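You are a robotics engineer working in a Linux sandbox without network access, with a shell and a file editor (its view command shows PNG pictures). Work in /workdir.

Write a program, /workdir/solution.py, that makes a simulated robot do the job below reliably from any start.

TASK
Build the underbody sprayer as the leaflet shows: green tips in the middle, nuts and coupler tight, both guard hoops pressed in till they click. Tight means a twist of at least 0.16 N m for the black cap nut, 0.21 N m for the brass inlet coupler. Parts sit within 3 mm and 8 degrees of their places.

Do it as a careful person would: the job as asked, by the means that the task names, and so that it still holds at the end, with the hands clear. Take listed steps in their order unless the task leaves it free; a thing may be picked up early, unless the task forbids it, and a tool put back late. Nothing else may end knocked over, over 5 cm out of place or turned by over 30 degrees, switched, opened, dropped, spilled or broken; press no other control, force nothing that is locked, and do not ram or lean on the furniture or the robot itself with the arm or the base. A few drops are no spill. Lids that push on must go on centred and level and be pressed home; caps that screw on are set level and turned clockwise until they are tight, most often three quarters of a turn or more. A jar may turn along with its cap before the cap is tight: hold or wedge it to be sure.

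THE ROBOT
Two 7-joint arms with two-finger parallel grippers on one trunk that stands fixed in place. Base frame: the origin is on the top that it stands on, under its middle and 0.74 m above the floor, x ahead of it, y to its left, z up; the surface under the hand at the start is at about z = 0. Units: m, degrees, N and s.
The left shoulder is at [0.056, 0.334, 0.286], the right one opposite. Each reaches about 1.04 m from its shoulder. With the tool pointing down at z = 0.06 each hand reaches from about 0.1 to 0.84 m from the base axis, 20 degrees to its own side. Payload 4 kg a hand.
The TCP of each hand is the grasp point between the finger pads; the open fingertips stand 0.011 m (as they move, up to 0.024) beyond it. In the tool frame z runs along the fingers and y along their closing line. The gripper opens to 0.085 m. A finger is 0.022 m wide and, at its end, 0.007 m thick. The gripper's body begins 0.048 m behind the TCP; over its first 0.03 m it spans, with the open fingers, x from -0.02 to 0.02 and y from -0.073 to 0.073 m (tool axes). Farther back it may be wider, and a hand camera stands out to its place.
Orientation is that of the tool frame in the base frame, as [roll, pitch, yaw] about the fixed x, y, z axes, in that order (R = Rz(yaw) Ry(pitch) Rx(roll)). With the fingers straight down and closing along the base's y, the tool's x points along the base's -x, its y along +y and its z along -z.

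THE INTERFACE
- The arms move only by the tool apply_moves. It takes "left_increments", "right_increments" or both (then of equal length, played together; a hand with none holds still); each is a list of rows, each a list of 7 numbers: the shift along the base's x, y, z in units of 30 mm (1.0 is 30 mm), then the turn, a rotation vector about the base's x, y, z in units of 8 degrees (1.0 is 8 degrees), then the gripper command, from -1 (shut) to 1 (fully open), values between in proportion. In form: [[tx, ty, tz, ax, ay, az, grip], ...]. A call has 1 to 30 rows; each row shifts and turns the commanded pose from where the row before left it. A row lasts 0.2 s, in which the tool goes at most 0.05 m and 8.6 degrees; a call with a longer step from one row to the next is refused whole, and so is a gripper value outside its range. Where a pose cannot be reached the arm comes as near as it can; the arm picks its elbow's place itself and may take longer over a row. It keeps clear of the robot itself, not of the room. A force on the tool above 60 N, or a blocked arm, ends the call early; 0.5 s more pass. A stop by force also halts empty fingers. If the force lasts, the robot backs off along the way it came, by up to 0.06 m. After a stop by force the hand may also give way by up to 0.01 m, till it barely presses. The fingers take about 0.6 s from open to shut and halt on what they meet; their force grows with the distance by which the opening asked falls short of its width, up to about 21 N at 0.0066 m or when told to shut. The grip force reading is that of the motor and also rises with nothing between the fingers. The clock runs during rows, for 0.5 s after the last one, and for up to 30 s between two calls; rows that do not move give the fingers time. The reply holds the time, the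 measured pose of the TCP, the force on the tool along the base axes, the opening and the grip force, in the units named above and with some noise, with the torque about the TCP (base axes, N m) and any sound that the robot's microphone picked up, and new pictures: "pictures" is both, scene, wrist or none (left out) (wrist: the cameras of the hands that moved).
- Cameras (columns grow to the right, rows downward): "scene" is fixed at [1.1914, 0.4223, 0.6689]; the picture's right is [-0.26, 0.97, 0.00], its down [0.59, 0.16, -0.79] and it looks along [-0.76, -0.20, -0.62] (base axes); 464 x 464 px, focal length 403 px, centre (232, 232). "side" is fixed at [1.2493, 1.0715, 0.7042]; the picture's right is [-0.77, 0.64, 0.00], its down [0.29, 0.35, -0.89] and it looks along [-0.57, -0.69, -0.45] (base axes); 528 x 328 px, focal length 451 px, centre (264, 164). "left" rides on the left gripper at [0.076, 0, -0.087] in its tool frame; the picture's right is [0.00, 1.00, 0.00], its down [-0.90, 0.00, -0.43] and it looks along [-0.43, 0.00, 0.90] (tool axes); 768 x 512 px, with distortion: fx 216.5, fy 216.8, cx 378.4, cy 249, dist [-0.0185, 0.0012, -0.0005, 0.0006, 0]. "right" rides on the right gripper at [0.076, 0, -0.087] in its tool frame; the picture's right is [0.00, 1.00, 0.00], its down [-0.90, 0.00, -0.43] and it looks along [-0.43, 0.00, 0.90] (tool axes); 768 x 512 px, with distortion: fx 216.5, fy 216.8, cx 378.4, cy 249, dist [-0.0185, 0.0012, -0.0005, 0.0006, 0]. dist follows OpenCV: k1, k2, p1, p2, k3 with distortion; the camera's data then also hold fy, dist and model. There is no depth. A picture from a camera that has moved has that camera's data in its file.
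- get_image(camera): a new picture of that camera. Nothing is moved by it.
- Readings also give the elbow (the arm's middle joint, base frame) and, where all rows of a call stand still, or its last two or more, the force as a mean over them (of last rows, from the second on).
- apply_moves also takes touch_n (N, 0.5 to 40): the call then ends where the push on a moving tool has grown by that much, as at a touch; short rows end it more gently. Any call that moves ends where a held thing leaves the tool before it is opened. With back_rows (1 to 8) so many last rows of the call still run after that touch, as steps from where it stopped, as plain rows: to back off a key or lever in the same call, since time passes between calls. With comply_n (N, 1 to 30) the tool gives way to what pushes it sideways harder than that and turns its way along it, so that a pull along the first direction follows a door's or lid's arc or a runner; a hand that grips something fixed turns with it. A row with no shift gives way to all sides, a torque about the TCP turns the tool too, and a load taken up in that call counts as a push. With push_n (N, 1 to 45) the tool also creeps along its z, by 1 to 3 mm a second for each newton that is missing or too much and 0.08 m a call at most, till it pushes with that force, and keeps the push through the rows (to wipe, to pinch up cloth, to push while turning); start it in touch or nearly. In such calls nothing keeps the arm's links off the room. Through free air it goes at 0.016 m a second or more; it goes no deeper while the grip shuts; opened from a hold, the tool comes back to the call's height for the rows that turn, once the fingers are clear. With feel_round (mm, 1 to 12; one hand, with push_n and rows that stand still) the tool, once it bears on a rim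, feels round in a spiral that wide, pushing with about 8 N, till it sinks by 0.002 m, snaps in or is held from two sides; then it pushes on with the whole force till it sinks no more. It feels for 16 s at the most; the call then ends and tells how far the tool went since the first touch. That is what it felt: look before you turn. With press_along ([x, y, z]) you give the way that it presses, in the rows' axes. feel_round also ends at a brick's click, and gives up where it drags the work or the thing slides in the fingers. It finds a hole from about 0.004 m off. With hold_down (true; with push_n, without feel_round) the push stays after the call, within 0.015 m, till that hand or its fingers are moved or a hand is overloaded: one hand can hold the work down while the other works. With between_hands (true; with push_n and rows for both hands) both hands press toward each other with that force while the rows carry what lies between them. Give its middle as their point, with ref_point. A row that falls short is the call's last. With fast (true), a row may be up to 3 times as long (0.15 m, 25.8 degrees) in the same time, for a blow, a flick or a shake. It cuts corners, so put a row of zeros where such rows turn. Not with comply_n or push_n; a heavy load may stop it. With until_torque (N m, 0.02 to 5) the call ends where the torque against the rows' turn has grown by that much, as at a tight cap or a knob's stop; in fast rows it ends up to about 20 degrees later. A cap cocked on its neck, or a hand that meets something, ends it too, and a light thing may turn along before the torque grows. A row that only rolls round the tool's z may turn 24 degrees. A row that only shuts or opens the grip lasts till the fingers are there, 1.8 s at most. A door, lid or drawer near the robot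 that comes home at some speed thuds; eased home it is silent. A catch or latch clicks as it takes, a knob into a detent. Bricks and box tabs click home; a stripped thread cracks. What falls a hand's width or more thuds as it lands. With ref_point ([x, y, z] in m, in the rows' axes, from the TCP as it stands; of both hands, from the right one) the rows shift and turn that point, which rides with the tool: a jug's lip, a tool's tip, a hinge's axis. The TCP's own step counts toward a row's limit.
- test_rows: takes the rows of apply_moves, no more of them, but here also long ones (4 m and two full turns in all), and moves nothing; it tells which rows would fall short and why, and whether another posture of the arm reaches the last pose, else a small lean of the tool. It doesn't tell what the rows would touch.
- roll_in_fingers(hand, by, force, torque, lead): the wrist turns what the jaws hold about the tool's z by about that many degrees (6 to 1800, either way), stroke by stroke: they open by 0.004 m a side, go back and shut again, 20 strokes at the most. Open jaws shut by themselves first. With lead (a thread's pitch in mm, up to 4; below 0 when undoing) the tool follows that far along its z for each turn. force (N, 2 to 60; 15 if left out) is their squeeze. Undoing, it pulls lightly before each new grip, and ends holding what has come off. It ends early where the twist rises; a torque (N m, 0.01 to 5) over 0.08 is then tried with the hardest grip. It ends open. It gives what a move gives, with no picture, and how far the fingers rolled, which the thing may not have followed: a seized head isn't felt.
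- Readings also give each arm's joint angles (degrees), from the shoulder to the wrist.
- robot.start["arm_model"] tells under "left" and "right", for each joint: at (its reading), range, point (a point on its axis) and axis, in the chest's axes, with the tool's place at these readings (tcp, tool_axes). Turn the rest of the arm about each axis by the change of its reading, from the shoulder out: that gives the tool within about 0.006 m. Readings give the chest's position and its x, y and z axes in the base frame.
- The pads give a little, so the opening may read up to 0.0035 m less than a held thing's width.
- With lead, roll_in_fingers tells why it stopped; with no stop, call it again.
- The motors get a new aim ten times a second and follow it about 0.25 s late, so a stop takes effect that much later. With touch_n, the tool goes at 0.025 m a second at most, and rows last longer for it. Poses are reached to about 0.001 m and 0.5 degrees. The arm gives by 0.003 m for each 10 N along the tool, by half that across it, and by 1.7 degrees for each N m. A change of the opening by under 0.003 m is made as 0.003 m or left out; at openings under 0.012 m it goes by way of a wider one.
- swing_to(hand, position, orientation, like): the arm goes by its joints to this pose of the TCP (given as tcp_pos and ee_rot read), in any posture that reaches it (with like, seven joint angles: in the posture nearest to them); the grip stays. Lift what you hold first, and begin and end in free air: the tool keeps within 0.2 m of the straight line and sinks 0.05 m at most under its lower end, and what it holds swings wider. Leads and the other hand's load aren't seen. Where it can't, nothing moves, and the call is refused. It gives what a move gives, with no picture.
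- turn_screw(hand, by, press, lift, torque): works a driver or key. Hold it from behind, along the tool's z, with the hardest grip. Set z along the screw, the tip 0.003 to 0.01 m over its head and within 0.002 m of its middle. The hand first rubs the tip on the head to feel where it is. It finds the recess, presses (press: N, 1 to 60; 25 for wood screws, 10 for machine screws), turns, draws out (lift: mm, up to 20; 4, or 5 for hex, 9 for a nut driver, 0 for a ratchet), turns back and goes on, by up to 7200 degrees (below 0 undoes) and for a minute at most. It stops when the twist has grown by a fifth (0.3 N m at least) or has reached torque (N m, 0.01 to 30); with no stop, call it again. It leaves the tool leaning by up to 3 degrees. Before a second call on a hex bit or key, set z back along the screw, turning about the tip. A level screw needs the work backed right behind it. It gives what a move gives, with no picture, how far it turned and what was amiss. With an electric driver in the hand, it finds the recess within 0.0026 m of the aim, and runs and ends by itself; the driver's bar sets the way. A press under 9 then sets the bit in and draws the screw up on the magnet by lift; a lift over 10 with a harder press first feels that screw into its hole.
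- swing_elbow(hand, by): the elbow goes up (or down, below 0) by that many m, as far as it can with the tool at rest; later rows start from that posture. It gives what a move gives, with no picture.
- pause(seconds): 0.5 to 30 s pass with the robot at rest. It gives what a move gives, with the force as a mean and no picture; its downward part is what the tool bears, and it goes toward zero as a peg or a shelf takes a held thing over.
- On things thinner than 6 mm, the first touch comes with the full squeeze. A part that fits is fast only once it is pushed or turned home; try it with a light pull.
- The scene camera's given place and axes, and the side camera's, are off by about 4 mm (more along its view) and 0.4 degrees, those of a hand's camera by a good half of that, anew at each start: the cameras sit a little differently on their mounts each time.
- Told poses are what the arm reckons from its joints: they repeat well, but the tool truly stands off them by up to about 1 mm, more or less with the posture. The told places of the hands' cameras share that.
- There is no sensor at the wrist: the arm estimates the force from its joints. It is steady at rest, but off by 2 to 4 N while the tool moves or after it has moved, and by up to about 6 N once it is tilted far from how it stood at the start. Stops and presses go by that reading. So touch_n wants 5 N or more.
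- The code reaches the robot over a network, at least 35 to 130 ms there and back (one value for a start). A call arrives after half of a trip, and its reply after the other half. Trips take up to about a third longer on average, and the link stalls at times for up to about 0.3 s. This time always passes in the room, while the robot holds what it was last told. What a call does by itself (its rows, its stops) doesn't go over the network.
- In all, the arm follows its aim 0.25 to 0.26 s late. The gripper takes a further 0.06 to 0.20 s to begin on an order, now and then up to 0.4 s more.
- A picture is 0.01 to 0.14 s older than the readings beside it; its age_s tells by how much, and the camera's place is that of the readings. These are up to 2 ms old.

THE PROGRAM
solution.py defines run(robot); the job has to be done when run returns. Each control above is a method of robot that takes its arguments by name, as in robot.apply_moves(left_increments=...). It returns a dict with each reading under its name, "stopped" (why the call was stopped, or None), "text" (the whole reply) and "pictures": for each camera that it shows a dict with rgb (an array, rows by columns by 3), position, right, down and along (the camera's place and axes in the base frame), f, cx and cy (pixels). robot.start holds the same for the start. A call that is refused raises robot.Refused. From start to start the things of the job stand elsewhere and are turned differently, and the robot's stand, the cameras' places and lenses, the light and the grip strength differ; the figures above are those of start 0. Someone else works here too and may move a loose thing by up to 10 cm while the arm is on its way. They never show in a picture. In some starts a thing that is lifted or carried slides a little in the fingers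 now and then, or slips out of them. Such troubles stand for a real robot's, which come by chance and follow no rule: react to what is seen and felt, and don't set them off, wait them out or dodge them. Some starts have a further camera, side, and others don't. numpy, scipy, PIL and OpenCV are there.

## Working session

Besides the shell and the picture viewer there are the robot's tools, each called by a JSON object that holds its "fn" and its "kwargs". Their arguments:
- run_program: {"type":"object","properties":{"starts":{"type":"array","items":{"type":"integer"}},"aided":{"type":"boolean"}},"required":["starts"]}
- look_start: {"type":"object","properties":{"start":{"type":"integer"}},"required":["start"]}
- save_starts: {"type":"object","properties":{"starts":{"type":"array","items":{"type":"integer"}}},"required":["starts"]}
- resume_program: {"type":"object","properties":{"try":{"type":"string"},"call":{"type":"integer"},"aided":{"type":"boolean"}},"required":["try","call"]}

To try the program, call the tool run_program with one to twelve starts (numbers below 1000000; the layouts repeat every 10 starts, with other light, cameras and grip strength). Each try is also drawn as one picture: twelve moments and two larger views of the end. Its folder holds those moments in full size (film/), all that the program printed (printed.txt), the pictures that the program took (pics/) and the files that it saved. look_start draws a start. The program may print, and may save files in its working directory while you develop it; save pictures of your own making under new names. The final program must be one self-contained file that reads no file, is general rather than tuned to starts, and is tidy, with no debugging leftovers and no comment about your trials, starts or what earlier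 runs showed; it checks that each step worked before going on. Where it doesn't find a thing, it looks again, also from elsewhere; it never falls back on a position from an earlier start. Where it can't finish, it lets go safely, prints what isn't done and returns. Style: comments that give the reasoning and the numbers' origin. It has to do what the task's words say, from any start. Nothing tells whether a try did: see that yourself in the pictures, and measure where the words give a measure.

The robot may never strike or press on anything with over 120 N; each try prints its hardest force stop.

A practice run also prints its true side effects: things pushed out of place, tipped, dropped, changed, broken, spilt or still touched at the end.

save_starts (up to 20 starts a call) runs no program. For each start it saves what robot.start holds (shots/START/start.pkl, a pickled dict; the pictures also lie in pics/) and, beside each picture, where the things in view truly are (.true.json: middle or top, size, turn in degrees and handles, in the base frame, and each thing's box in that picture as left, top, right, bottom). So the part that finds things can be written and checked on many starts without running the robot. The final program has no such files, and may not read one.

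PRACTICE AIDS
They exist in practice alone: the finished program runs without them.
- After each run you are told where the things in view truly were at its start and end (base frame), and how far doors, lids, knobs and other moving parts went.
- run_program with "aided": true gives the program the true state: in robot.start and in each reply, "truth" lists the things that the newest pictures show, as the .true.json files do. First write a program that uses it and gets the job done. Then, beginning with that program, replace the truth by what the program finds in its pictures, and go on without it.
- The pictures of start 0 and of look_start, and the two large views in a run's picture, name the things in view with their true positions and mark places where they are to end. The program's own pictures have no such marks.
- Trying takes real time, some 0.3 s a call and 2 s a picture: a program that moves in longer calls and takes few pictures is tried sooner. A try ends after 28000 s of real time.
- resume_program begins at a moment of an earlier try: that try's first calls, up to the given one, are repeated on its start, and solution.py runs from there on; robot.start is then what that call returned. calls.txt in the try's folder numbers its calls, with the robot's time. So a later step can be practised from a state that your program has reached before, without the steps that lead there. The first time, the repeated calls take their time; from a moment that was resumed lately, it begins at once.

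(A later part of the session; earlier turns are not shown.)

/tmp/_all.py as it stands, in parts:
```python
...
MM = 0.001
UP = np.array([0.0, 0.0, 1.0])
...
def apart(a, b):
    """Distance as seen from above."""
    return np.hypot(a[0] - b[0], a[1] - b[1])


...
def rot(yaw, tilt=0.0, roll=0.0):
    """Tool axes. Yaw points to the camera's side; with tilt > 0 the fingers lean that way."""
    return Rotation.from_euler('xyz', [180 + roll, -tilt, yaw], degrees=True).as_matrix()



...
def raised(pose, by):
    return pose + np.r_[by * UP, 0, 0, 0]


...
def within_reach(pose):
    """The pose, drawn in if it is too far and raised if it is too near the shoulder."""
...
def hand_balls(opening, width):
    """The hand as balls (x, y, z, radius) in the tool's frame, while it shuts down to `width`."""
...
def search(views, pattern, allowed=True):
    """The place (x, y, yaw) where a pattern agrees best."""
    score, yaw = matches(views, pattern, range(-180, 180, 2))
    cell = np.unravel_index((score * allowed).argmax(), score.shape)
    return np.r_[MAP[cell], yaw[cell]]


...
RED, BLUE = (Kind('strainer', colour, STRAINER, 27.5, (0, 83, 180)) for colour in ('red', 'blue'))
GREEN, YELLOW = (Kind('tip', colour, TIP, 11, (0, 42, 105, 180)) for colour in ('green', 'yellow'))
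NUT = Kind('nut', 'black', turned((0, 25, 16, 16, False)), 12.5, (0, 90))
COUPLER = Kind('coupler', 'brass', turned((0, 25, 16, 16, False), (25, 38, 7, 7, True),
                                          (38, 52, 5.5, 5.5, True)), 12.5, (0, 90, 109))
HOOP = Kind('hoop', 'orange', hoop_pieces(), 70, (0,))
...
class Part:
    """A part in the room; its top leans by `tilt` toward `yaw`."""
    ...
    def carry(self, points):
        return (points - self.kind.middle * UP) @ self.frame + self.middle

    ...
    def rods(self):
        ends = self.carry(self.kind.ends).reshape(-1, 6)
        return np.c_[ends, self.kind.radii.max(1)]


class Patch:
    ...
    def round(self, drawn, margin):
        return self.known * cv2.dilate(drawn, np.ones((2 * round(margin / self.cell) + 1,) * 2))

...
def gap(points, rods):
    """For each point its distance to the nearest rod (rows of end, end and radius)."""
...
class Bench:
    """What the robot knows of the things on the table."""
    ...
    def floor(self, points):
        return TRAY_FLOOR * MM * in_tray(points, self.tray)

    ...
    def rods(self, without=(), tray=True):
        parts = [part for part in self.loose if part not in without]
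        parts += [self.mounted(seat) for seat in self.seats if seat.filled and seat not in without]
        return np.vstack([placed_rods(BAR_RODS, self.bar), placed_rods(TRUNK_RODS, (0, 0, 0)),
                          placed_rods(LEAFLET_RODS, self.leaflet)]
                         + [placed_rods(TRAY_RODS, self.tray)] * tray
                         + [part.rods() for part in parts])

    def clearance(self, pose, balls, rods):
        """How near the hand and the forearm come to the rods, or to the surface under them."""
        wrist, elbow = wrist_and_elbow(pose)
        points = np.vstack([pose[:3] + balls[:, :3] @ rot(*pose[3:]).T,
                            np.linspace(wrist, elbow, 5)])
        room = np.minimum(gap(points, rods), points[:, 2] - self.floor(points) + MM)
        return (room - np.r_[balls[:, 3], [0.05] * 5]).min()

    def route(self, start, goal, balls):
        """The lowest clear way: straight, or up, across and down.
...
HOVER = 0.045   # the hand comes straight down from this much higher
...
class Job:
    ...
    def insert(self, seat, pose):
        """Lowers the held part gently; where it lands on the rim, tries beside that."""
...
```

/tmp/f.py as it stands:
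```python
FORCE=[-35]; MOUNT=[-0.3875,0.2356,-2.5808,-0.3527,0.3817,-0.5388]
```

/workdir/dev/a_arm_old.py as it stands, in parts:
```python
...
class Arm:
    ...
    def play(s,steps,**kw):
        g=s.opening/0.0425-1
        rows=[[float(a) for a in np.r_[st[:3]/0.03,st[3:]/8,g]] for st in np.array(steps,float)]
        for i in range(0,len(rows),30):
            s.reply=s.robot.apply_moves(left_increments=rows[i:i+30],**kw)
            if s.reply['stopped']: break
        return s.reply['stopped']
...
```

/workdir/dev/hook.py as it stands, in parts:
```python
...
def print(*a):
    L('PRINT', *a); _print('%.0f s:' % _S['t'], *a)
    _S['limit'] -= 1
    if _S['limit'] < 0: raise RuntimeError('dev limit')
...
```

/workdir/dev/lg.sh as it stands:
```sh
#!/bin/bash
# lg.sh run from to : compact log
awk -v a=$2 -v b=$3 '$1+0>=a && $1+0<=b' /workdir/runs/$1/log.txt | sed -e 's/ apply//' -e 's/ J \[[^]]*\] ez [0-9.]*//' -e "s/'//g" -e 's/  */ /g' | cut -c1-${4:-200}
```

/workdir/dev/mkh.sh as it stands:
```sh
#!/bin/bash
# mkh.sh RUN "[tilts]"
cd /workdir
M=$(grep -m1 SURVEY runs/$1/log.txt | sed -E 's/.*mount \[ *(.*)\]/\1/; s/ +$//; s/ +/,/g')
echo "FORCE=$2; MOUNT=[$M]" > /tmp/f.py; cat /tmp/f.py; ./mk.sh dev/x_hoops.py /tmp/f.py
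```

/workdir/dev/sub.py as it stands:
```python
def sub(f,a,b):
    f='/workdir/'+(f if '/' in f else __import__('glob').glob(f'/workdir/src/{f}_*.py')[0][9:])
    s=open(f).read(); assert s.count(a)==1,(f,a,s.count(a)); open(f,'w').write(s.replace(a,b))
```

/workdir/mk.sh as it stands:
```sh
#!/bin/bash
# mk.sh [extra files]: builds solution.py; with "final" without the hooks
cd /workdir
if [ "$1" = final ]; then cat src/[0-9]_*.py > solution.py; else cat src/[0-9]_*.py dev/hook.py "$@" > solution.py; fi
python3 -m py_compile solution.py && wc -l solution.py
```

```bash
cd /workdir; grep -n "def circle" -A6 src/*.py; cat > /tmp/a.py <<'E'
exec(open('dev/lib.py').read())
b=Bench(); b.bar=np.array([.2777,.1834,-177.89]); b.tray=np.array([.6194,.1709,.4153]); b.leaflet=np.array([.268,-.061,-176.])
for s in b.seats[:-2]: s.filled=s.done=True
other=Part(HOOP,np.array([.0434,.191,.074]),9.); part=Part(HOOP,np.array([-.0066,.1839,.074]),8.); b.loose=[other]
pose=np.array([-.0067,.1856,.0949,-81.7,-21.2,0]); axes=rot(*pose[3:])
start=raised(pose,HOVER); goal=np.array([.3995,.2418,.1975,-42.7,0,0])
for n in (2,6):
    near,far=np.split(part.kind.rims[:,::4],2,axis=1)
    rims=part.carry(np.linspace(near,far,n).reshape(-1,3)); load=np.c_[(rims-pose[:3])@axes,np.zeros(len(rims))]
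    balls=np.vstack([hand_balls(.01,.01),load]); rods=b.rods()
    print(len(load),[round(b.clearance(p,balls,rods)*1000,1) for p in np.linspace(start,goal,30)])
    print([round(b.clearance(p,balls,other.rods())*1000,1) for p in np.linspace(start,goal,30)][:8])
    print(b.route(start,goal,balls))
E
python3 /tmp/a.py; dev/lg.sh 018_start56 1100 1125 220
```

```text
src/0_head.py:56:def circle(axis=UP, count=24):
src/0_head.py-57-    """Unit vectors all round an axis."""
src/0_head.py-58-    a = unit(np.cross(axis, [0.6, 0.8, 0] if abs(axis[2]) > 0.7 else UP))
src/0_head.py-59-    turn = np.linspace(0, 2 * np.pi, count, endpoint=False)[:, None]
src/0_head.py-60-    return np.cos(turn) * a + np.sin(turn) * np.cross(axis, a)
src/0_head.py-61-
src/0_head.py-62-
108 [np.float64(-4.6), np.float64(4.7), np.float64(11.2), np.float64(-3.5), np.float64(-2.3), np.float64(7.9), np.float64(21.0), np.float64(16.2), np.float64(17.0), np.float64(18.4), np.float64(19.5), np.float64(24.4), np.float64(24.4), np.float64(27.3), np.float64(18.3), np.float64(14.1), np.float64(16.5), np.float64(10.2), np.float64(10.8), np.float64(16.9), np.float64(13.6), np.float64(13.2), np.float64(18.3), np.float64(27.4), np.float64(25.5), np.float64(21.7), np.float64(18.8), np.float64(22.2), np.float64(32.0), np.float64(29.3)]
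[np.float64(36.8), np.float64(25.5), np.float64(11.2), np.float64(-3.5), np.float64(-2.3), np.float64(7.9), np.float64(21.2), np.float64(34.7)]
[array([  0.4  ,   0.242,   0.198, -42.7  ,   0.   ,   0.   ])]
324 [np.float64(-4.6), np.float64(4.7), np.float64(11.2), np.float64(-3.9), np.float64(-3.6), np.float64(7.0), np.float64(20.3), np.float64(16.2), np.float64(17.0), np.float64(18.4), np.float64(17.7), np.float64(22.6), np.float64(24.4), np.float64(26.7), np.float64(18.1), np.float64(14.1), np.float64(16.5), np.float64(10.2), np.float64(10.8), np.float64(16.9), np.float64(13.6), np.float64(13.2), np.float64(18.3), np.float64(27.4), np.float64(25.5), np.float64(21.7), np.float64(18.8), np.float64(22.2), np.float64(32.0), np.float64(29.3)]
[np.float64(36.8), np.float64(25.5), np.float64(11.2), np.float64(-3.9), np.float64(-3.6), np.float64(7.0), np.float64(20.3), np.float64(33.6)]
[array([  0.4  ,   0.242,   0.198, -42.7  ,   0.   ,   0.   ])]
1101.6 #640 7 p [633.1 54.1 142.5 -12.6 7.7 0.1] F [0.8, -0.5, 1.0] Mz -0.03 w 84.7 
1101.6 VIEW 89
1103.4 #642 5 p [631.1 207.4 143.6 -6.1 8.2 -0.2] F [-1.4, -1.4, 0.6] Mz -0.05 w 84.7 
1103.4 VIEW 90
1105.3 #644 5 p [629.9 349.8 143.4 0.6 7.9 0.1] F [2.5, -0.9, 1.4] Mz 0.04 w 84.7 
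1105.3 VIEW 91
1105.3 best 270 [0.7201 0.1717 0.25 ] [] share 0.52
1105.3 SURVEY bar [ 0.4158 0.0774 166.5213] tray [0.7201 0.1717 0.25 ] leaflet [ 0.316 -0.034 -178. ] mount [-0.69 -0.1073 -6.2919 -4.7365 0.5826 0.1302]
1105.3 brass coupler [520.7 224.5 12.5] yaw 0 tilt 0 score 0.76
1105.3 TAKE brass coupler [520.7 224.5 12.5] yaw 0 tilt 0 score 0.76 pose [520.7 224.5 31.9 -10.0 0.0 0.0] open 42.0 cost 0.0 for (0, 46)
1110.3 #646 6 p [446.0 238.0 85.7 -9.9 0.1 -0.1] F [0.3, -1.5, 1.3] Mz -0.02 w 42.4 
1110.3 VIEW 92
1110.3 REPLAN brass coupler [521.4 224.5 12.5] yaw 0 tilt 0 score 0.76 pose [521.4 224.5 31.9 -10.0 0.0 0.0] open 42.0 cost 0.0
1111.9 #648 3 p [521.9 224.8 76.8 -9.9 -0.1 -0.1] F [-0.3, 0.4, 0.6] Mz 0.08 w 42.4 
1111.9 VIEW 93
1111.9 identify brass coupler [520.9 224.2 12.5] yaw 0 tilt 0 score 0.79
1113.4 #650 1 p [521.7 224.8 76.8 -9.9 -0.0 -0.1] F [-0.4, 0.2, 0.7] Mz 0.08 w 42.4 
1116.3 #651 11 {touch_n: 8} p [521.6 224.2 30.9 -9.9 -0.0 -0.1] F [-1.2, 0.1, 1.0] Mz 0.28 w 42.4 
1117.8 #652 1 p [521.7 224.3 31.0 -9.9 -0.0 -0.1] F [-0.5, 0.8, 0.4] Mz 0.23 w 31.5 
1120.4 #653 8 p [521.7 223.7 76.0 -9.9 -0.0 -0.1] F [-0.1, -0.6, 0.0] Mz -0.02 w 0.0 STOP stopped in row 8 (left hand): the held thing left the tool; the commanded pose is now the measured one 
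1120.4 PRINT Trying again: a move ended early (stopped in row 8 (left hand): the held thing left the tool; the commanded pose is now the measured one).
1121.5 #654 1 p [521.9 223.6 76.3 -9.9 -0.0 -0.1] F [1.0, 0.0, 1.2] Mz -0.03 w 8.0 
1123.5 #655 7 p [521.3 223.6 146.7 -9.9 0.1 -0.1] F [1.3, 0.5, -0.2] Mz -0.21 w 8.0 
```

```bash
cd /workdir; cp -r src /tmp/src_026; grep -n "gap(\|clearance(" src/*.py | cut -c1-150; python3 - <<'E'
import sys; sys.path.insert(0,'dev')
from sub import sub
sub('4','''def gap(points, rods):
    """For each point its distance to the nearest rod (rows of end, end and radius)."""''','''def gaps(points, rods):
    """The distance of each point to each rod (rows of end, end and radius)."""''')
sub('4','''    return np.where((beside > 0) & (beyond > 0), np.hypot(beside, beyond),
                    np.maximum(beside, beyond)).min(1)''','''    return np.where((beside > 0) & (beyond > 0), np.hypot(beside, beyond),
                    np.maximum(beside, beyond))''')
sub('5','room = gap(seen.middle[None], self.rods(without=[seen]))[0] - seen.kind.size','room = gaps(seen.middle[None], self.rods(without=[seen])).min() - seen.kind.size')
sub('5','return gap(point[None], self.rods(tray=False))[0] < room','return gaps(point[None], self.rods(tray=False)).min() < room')
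sub('6','room = np.minimum(gap(spots + 0.02 * UP, bench.rods(without=[part])), 0.08)','room = np.minimum(gaps(spots + 0.02 * UP, bench.rods(without=[part])).min(1), 0.08)')
sub('5','''    def clearance(self, pose, balls, rods):
        """How near the hand and the forearm come to the rods, or to the surface under them."""
''','''    def clearances(self, pose, balls, rods):
        """How near the hand and the forearm come to each rod, and to the surface under them."""
''')
sub('5','''        room = np.minimum(gap(points, rods), points[:, 2] - self.floor(points) + MM)
        return (room - np.r_[balls[:, 3], [0.05] * 5]).min()
''','''        room = np.c_[gaps(points, rods), points[:, 2] - self.floor(points) + MM]
        return (room - np.r_[balls[:, 3], [0.05] * 5][:, None]).min(0)

    def clearance(self, pose, balls, rods):
        return self.clearances(pose, balls, rods).min()
''')
sub('5','''        A hand that leans far would''','''        It keeps 18 mm from everything, but for those things that are nearer at one of its ends.
        A hand that leans far would''')
sub('5','''        wanted = min([0.018] + [0.8 * self.clearance(end, balls, rods) for end in (start, goal)])
''','''        ends = np.minimum(*(self.clearances(end, balls, rods) for end in (start, goal)))
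        wanted = np.minimum(ends - 0.2 * abs(ends), 0.018)
''')
sub('5','''            room = min(self.clearance(pose, balls, rods) for a, b in zip(way, way[1:])
                       for pose in np.linspace(a, b, int(np.linalg.norm(
                           (b - a) * [1, 1, 1, 0.002, 0.004, 0.004]) / 0.015) + 2))
            if room >= wanted:
                return way[1:]
            best = max(best, (room, -height, way[1:]))
''','''            spare = min((self.clearances(pose, balls, rods) - wanted).min()
                        for a, b in zip(way, way[1:])
                        for pose in np.linspace(a, b, int(np.linalg.norm(
                            (b - a) * [1, 1, 1, 0.002, 0.004, 0.004]) / 0.015) + 2))
            if spare >= 0:
                return way[1:]
            best = max(best, (spare, -height, way[1:]))
''')
sub('8','''        rims = part.carry(part.kind.rims[:, ::4].reshape(-1, 3))
        self.load = np.c_[(rims - pose[:3]) @ axes, np.zeros(len(rims))]
''','''        rings = np.linspace(*np.split(part.kind.rims[:, ::4], 2, axis=1), 4)
        outline = (part.carry(rings.reshape(-1, 3)) - pose[:3]) @ axes
        self.load = np.c_[outline, np.zeros(len(outline))]
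''')
sub('5','''            part.middle[:2] = under.middle[:2]
            return part
''','''            # A cap has to meet the port, in which what lies under it has a millimetre of play.
            trust = 0.5 if seat.kind in (NUT, COUPLER) else 1
            part.middle[:2] += trust * (under.middle - part.middle)[:2]
            return part
''')
E
grep -n "gap(" src/*.py; python3 /tmp/a.py | grep array
cat > dev/t_route.py <<'E'
exec(open('dev/lib.py').read())
import re
def old_route(self,start,goal,balls):
    rods,best=self.rods(),(-np.inf,)
    wanted=min([0.018]+[0.8*self.clearance(e,balls,rods) for e in (start,goal)])
    for height in 0,.13,.17,.21,.26,.32,.4:
        way=[]
        for end in start,goal:
            c=raised(end,max(height-end[2],0))
            if abs(start[3]-goal[3])>45 and np.hypot(*end[4:])>16: c[4:]=0
            if abs(c-end).max()>.005: way.append(within_reach(c))
        way=[start,*way,goal]
        room=min(self.clearance(p,balls,rods) for a,b in zip(way,way[1:]) for p in np.linspace(a,b,int(np.linalg.norm((b-a)*[1,1,1,.002,.004,.004])/.015)+2))
        if room>=wanted: return way[1:]
        best=max(best,(room,-height,way[1:]))
    return best[2]
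K={k.name:k for k in (RED,BLUE,GREEN,YELLOW,NUT,COUPLER,HOOP)}
fl=lambda s:np.array([float(v) for v in s.split()])
for run in sys.argv[1:]:
    b=Bench(); prev=None; n=0; load_=np.zeros((0,4)); cur=None
    for l in open(f'runs/{run}/log.txt'):
        m=re.search(r'SURVEY bar \[(.*?)\] tray \[(.*?)\] leaflet \[(.*?)\]',l)
        if m: b.bar,b.tray,b.leaflet=map(fl,m.groups()); b.loose=[]; continue
        m=re.match(r' *[\d.]+ +(TAKE )?(\w+ \w+) \[(.*?)\] yaw (\S+) tilt (\S+)',l)
        if m and m.group(2) in K:
            p=Part(K[m.group(2)],fl(m.group(3))/1000,float(m.group(4)),float(m.group(5)))
            if m.group(1): cur=min(b.loose+[p],key=lambda q:apart(q.middle,p.middle)+(q is p)*.01)
            else: b.loose.append(p)
        if ('PUT' in l or 'SETDOWN' in l) and cur in b.loose:
            b.loose.remove(cur); g=raised(prev,-HOVER); rings=np.linspace(*np.split(cur.kind.rims[:,::4],2,axis=1),4)
            o=(cur.carry(rings.reshape(-1,3))-g[:3])@rot(*g[3:]); load_=np.c_[o,np.zeros(len(o))]
        if 'INSERTED' in l or 'TAKE' in l: load_=load_[:0]
        m=re.search(r'DONE (\w+ \w+) (\(.*\))',l)
        if m:
            for s in b.seats:
                if s.kind.name==m.group(1) and s.spot==eval(m.group(2)): s.filled=s.done=True
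        m=re.search(r'#\d+ (\w+) (\d+) (.*?)p \[(.*?)\].* w (\S+)',l)
        if m:
            p=fl(m.group(4))*[MM,MM,MM,1,1,1]
            if prev is not None and b.bar is not None and m.group(1)=='apply' and not m.group(3).strip() and apart(p,prev)>.02:
                w=round(float(m.group(5))/1000,3); balls=np.vstack([hand_balls(w,w),load_]); n+=1
                o,nw=old_route(b,prev,p,balls),b.route(prev,p,balls)
                zo,zn=max(q[2] for q in o),max(q[2] for q in nw)
                if len(o)!=len(nw) or abs(zo-zn)>1e-4: print(run,l[:12],(prev*[1e3,1e3,1e3,1,1,1]).round(),(p*[1e3,1e3,1e3,1,1,1]).round(),len(o),'%.2f'%zo,'->',len(nw),'%.2f'%zn)
            prev=p
    print(run,n,'routes')
E
time python3 dev/t_route.py 026_start77 023_start68 023_start66 023_start62
```

```text
src/4_parts.py:232:def gap(points, rods):
src/5_bench.py:104:        room = gap(seen.middle[None], self.rods(without=[seen]))[0] - seen.kind.size
src/5_bench.py:164:        return gap(point[None], self.rods(tray=False))[0] < room
src/5_bench.py:189:    def clearance(self, pose, balls, rods):
src/5_bench.py:194:        room = np.minimum(gap(points, rods), points[:, 2] - self.floor(points) + MM)
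src/5_bench.py:204:        wanted = min([0.018] + [0.8 * self.clearance(end, balls, rods) for end in (start, goal)])
src/5_bench.py:214:            room = min(self.clearance(pose, balls, rods) for a, b in zip(way, way[1:])
src/6_plan.py:85:                and bench.clearance(pose, hand_balls(width + 0.012, width), rods) > 0.005):
src/6_plan.py:125:            grasp.cost += crowding(bench.clearance(grasp.pose, grasp.balls, rods))
src/6_plan.py:138:    room = np.minimum(gap(spots + 0.02 * UP, bench.rods(without=[part])), 0.08)
src/6_plan.py:158:            room = min(bench.clearance(pose, balls[balls[:, 3] > 0], rods) for pose in poses)
src/6_plan.py:194:        cost, opening = min((price + extra + crowding(bench.clearance(
src/8_job.py:62:            if (self.bench.clearance(pose, self.balls(), rods) > 0.018
[array([ -0.007,   0.186,   0.26 , -81.7  , -21.2  ,   0.   ]), array([  0.4  ,   0.242,   0.26 , -42.7  ,   0.   ,   0.   ]), array([  0.4  ,   0.242,   0.198, -42.7  ,   0.   ,   0.   ])]
[array([ -0.007,   0.186,   0.26 , -81.7  , -21.2  ,   0.   ]), array([  0.4  ,   0.242,   0.26 , -42.7  ,   0.   ,   0.   ]), array([  0.4  ,   0.242,   0.198, -42.7  ,   0.   ,   0.   ])]
026_start77 1111.0   #65 [ -6. 186. 140. -82. -21.   0.] [400. 242. 198. -43.   0.   0.] 1 0.20 -> 3 0.26
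026_start77 208 routes
023_start68 107 routes
023_start66 106 routes
023_start62 107 routes
real	0m13.044s
user	0m13.050s
sys	0m0.054s
```

```bash
cd /workdir; python3 dev/t_route.py $(cd runs; ls -d 018* 023_start6[0134579] 026_start70) | grep -v routes; cat dev/x_hoops.py; dev/mkh.sh 026_start77 None
```

```text
018_start51  181.4   #10 [359. 160. 135. -30.  14.   0.] [400. 138. 145. -30.  14.  -0.] 1 0.14 -> 3 0.17
018_start52 1069.4   #64 [510. 318. 197. -32.  -0.  -0.] [576. 271. 154. -78. -14.   0.] 1 0.15 -> 3 0.21
018_start54  257.2   #14 [722. 170.  86. -10.  -0.   0.] [465. 181. 159. -20.  -0.  -0.] 1 0.16 -> 2 0.16
018_start54 1057.3   #68 [541. 217. 197. -55.  -0.  -0.] [ 584.  149.  154. -100.  -14.    0.] 1 0.15 -> 2 0.17
018_start57 1032.5   #70 [ -6. 179. 141. -81. -14.   0.] [414. 250. 197. -40.   0.   0.] 3 0.21 -> 3 0.26
018_start58 1227.2   #74 [503. 158. 197.  20.   0.   0.] [575. 187. 153.  66.  -7.  -0.] 1 0.15 -> 2 0.17
023_start60  220.1   #11 [343. 190. 135. -30.  14.  -0.] [385. 166. 144. -30.  14.   0.] 1 0.14 -> 3 0.17
023_start60  900.0   #56 [350. 220. 330.   0.   0.  -0.] [390. 106. 105. -40.  -0.  -0.] 1 0.10 -> 2 0.13
023_start61 1135.2   #70 [ 88. 156. 139. -99. -14.   0.] [536. 233. 197. -45.  -0.   0.] 3 0.21 -> 3 0.26
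_init = Job.__init__
def _init2(job, robot):
    _init(job, robot)
    for s in job.bench.seats[:-2]: s.filled = s.done = True
    _S['job'] = job
Job.__init__ = _init2
_rf = Bench.read_fixtures
def _rf2(bench, views):
    _S['job'].mount = np.array(MOUNT)
    for v in views: v.aim(np.array(MOUNT))
    _rf(bench, views)
    bench.top, bench.room = find_top(views)
Bench.read_fixtures = _rf2
_S['limit'] = 2
_tf = tilts_for
def tilts_for(kind):
    return FORCE if kind is HOOP and FORCE and any(s.done for s in _S["job"].bench.steps[-1]) else _tf(kind)
FORCE=None; MOUNT=[-0.3665,2.9046,1.1126,5.9235,1.425,0.2674]
1785 solution.py
```

```bash
cd /workdir; sed -n 630,637p runs/026_start77/calls.txt | cut -c1-150
```

```text
630 1060.9 s apply_moves
631 1061.7 s apply_moves
632 1062.6 s apply_moves
633 1063.6 s apply_moves
634 1065.2 s apply_moves
635 1066.9 s apply_moves
636 1072.8 s swing_to
637 1075.9 s apply_moves
```

{"fn": "resume_program", "kwargs": {"try": "026_start77", "call": 635, "aided": true}}

```text
start 77: the program ran to its end; ended at 1199 s after 75 calls; force stops 0; side effects: none; picture: runs/027_start77/film.png
truly, at the start (base frame, m): spray bar middle [0.295, 0.188, 0.039], turned -174.0 degrees; blue strainer middle [0.678, 0.274, 0.02], turned -90.0 degrees; yellow spray tip middle [0.622, 0.274, 0.016], turned -90.0 degrees; blue strainer middle [0.662, 0.332, 0.016], turned 1.0 degrees; green spray tip middle [0.641, 0.225, 0.015], turned 109.0 degrees; blue strainer middle [0.553, 0.336, 0.016], turned 114.0 degrees; green spray tip middle [0.628, 0.098, 0.015], turned 108.0 degrees; blue strainer middle [0.613, 0.333, 0.016], turned 76.0 degrees; yellow spray tip middle [0.622, 0.17, 0.016], turned -90.0 degrees;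 red strainer middle [0.678, 0.066, 0.02], turned -90.0 degrees; black cap nut middle [0.576, 0.282, 0.017], turned -57.0 degrees; black cap nut middle [0.566, 0.222, 0.017], turned -90.0 degrees; black cap nut middle [0.566, 0.17, 0.017], turned -90.0 degrees; black cap nut middle [0.566, 0.118, 0.017], turned -90.0 degrees; brass inlet coupler middle [0.48, 0.062, 0.016], turned -20.0 degrees; orange guard hoop middle [0.043, 0.191, 0.053], turned -172.0 degrees
truly, at the end (base frame, m): spray bar middle [0.278, 0.183, 0.039], turned -178.0 degrees; blue strainer middle [0.147, 0.19, 0.07], turned -145.0 degrees; yellow spray tip middle [0.147, 0.191, 0.091], turned -144.0 degrees; blue strainer middle [0.41, 0.199, 0.07], turned -23.0 degrees; green spray tip middle [0.324, 0.196, 0.091], turned 83.0 degrees; blue strainer middle [0.232, 0.193, 0.071], turned 66.0 degrees; green spray tip middle [0.232, 0.193, 0.091], turned 83.0 degrees; blue strainer middle [0.324, 0.196, 0.07], turned 38.0 degrees; yellow spray tip middle [0.409, 0.199, 0.091], turned -94.0 degrees; red strainer middle [0.28, 0.138, 0.07], turned -119.0 degrees; black cap nut middle [0.146, 0.191, 0.08], turned -131.0 degrees; black cap nut middle [0.41, 0.199, 0.08], turned -113.0 degrees; black cap nut middle [0.232, 0.193, 0.081], turned -34.0 degrees; black cap nut middle [0.324, 0.196, 0.08], turned -100.0 degrees; brass inlet coupler middle [0.28, 0.137, 0.091], turned -128.0 degrees; orange guard hoop middle [0.1, 0.177, 0.079], turned -179.0 degrees
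1199 s: The sprayer is built.
wall 259 s, sim 1199 s, 19 pictures
```

```bash
cd /workdir; ./mk.sh final; awk 'length>100' solution.py; ./mk.sh
```

```text
1687 solution.py
1767 solution.py
```

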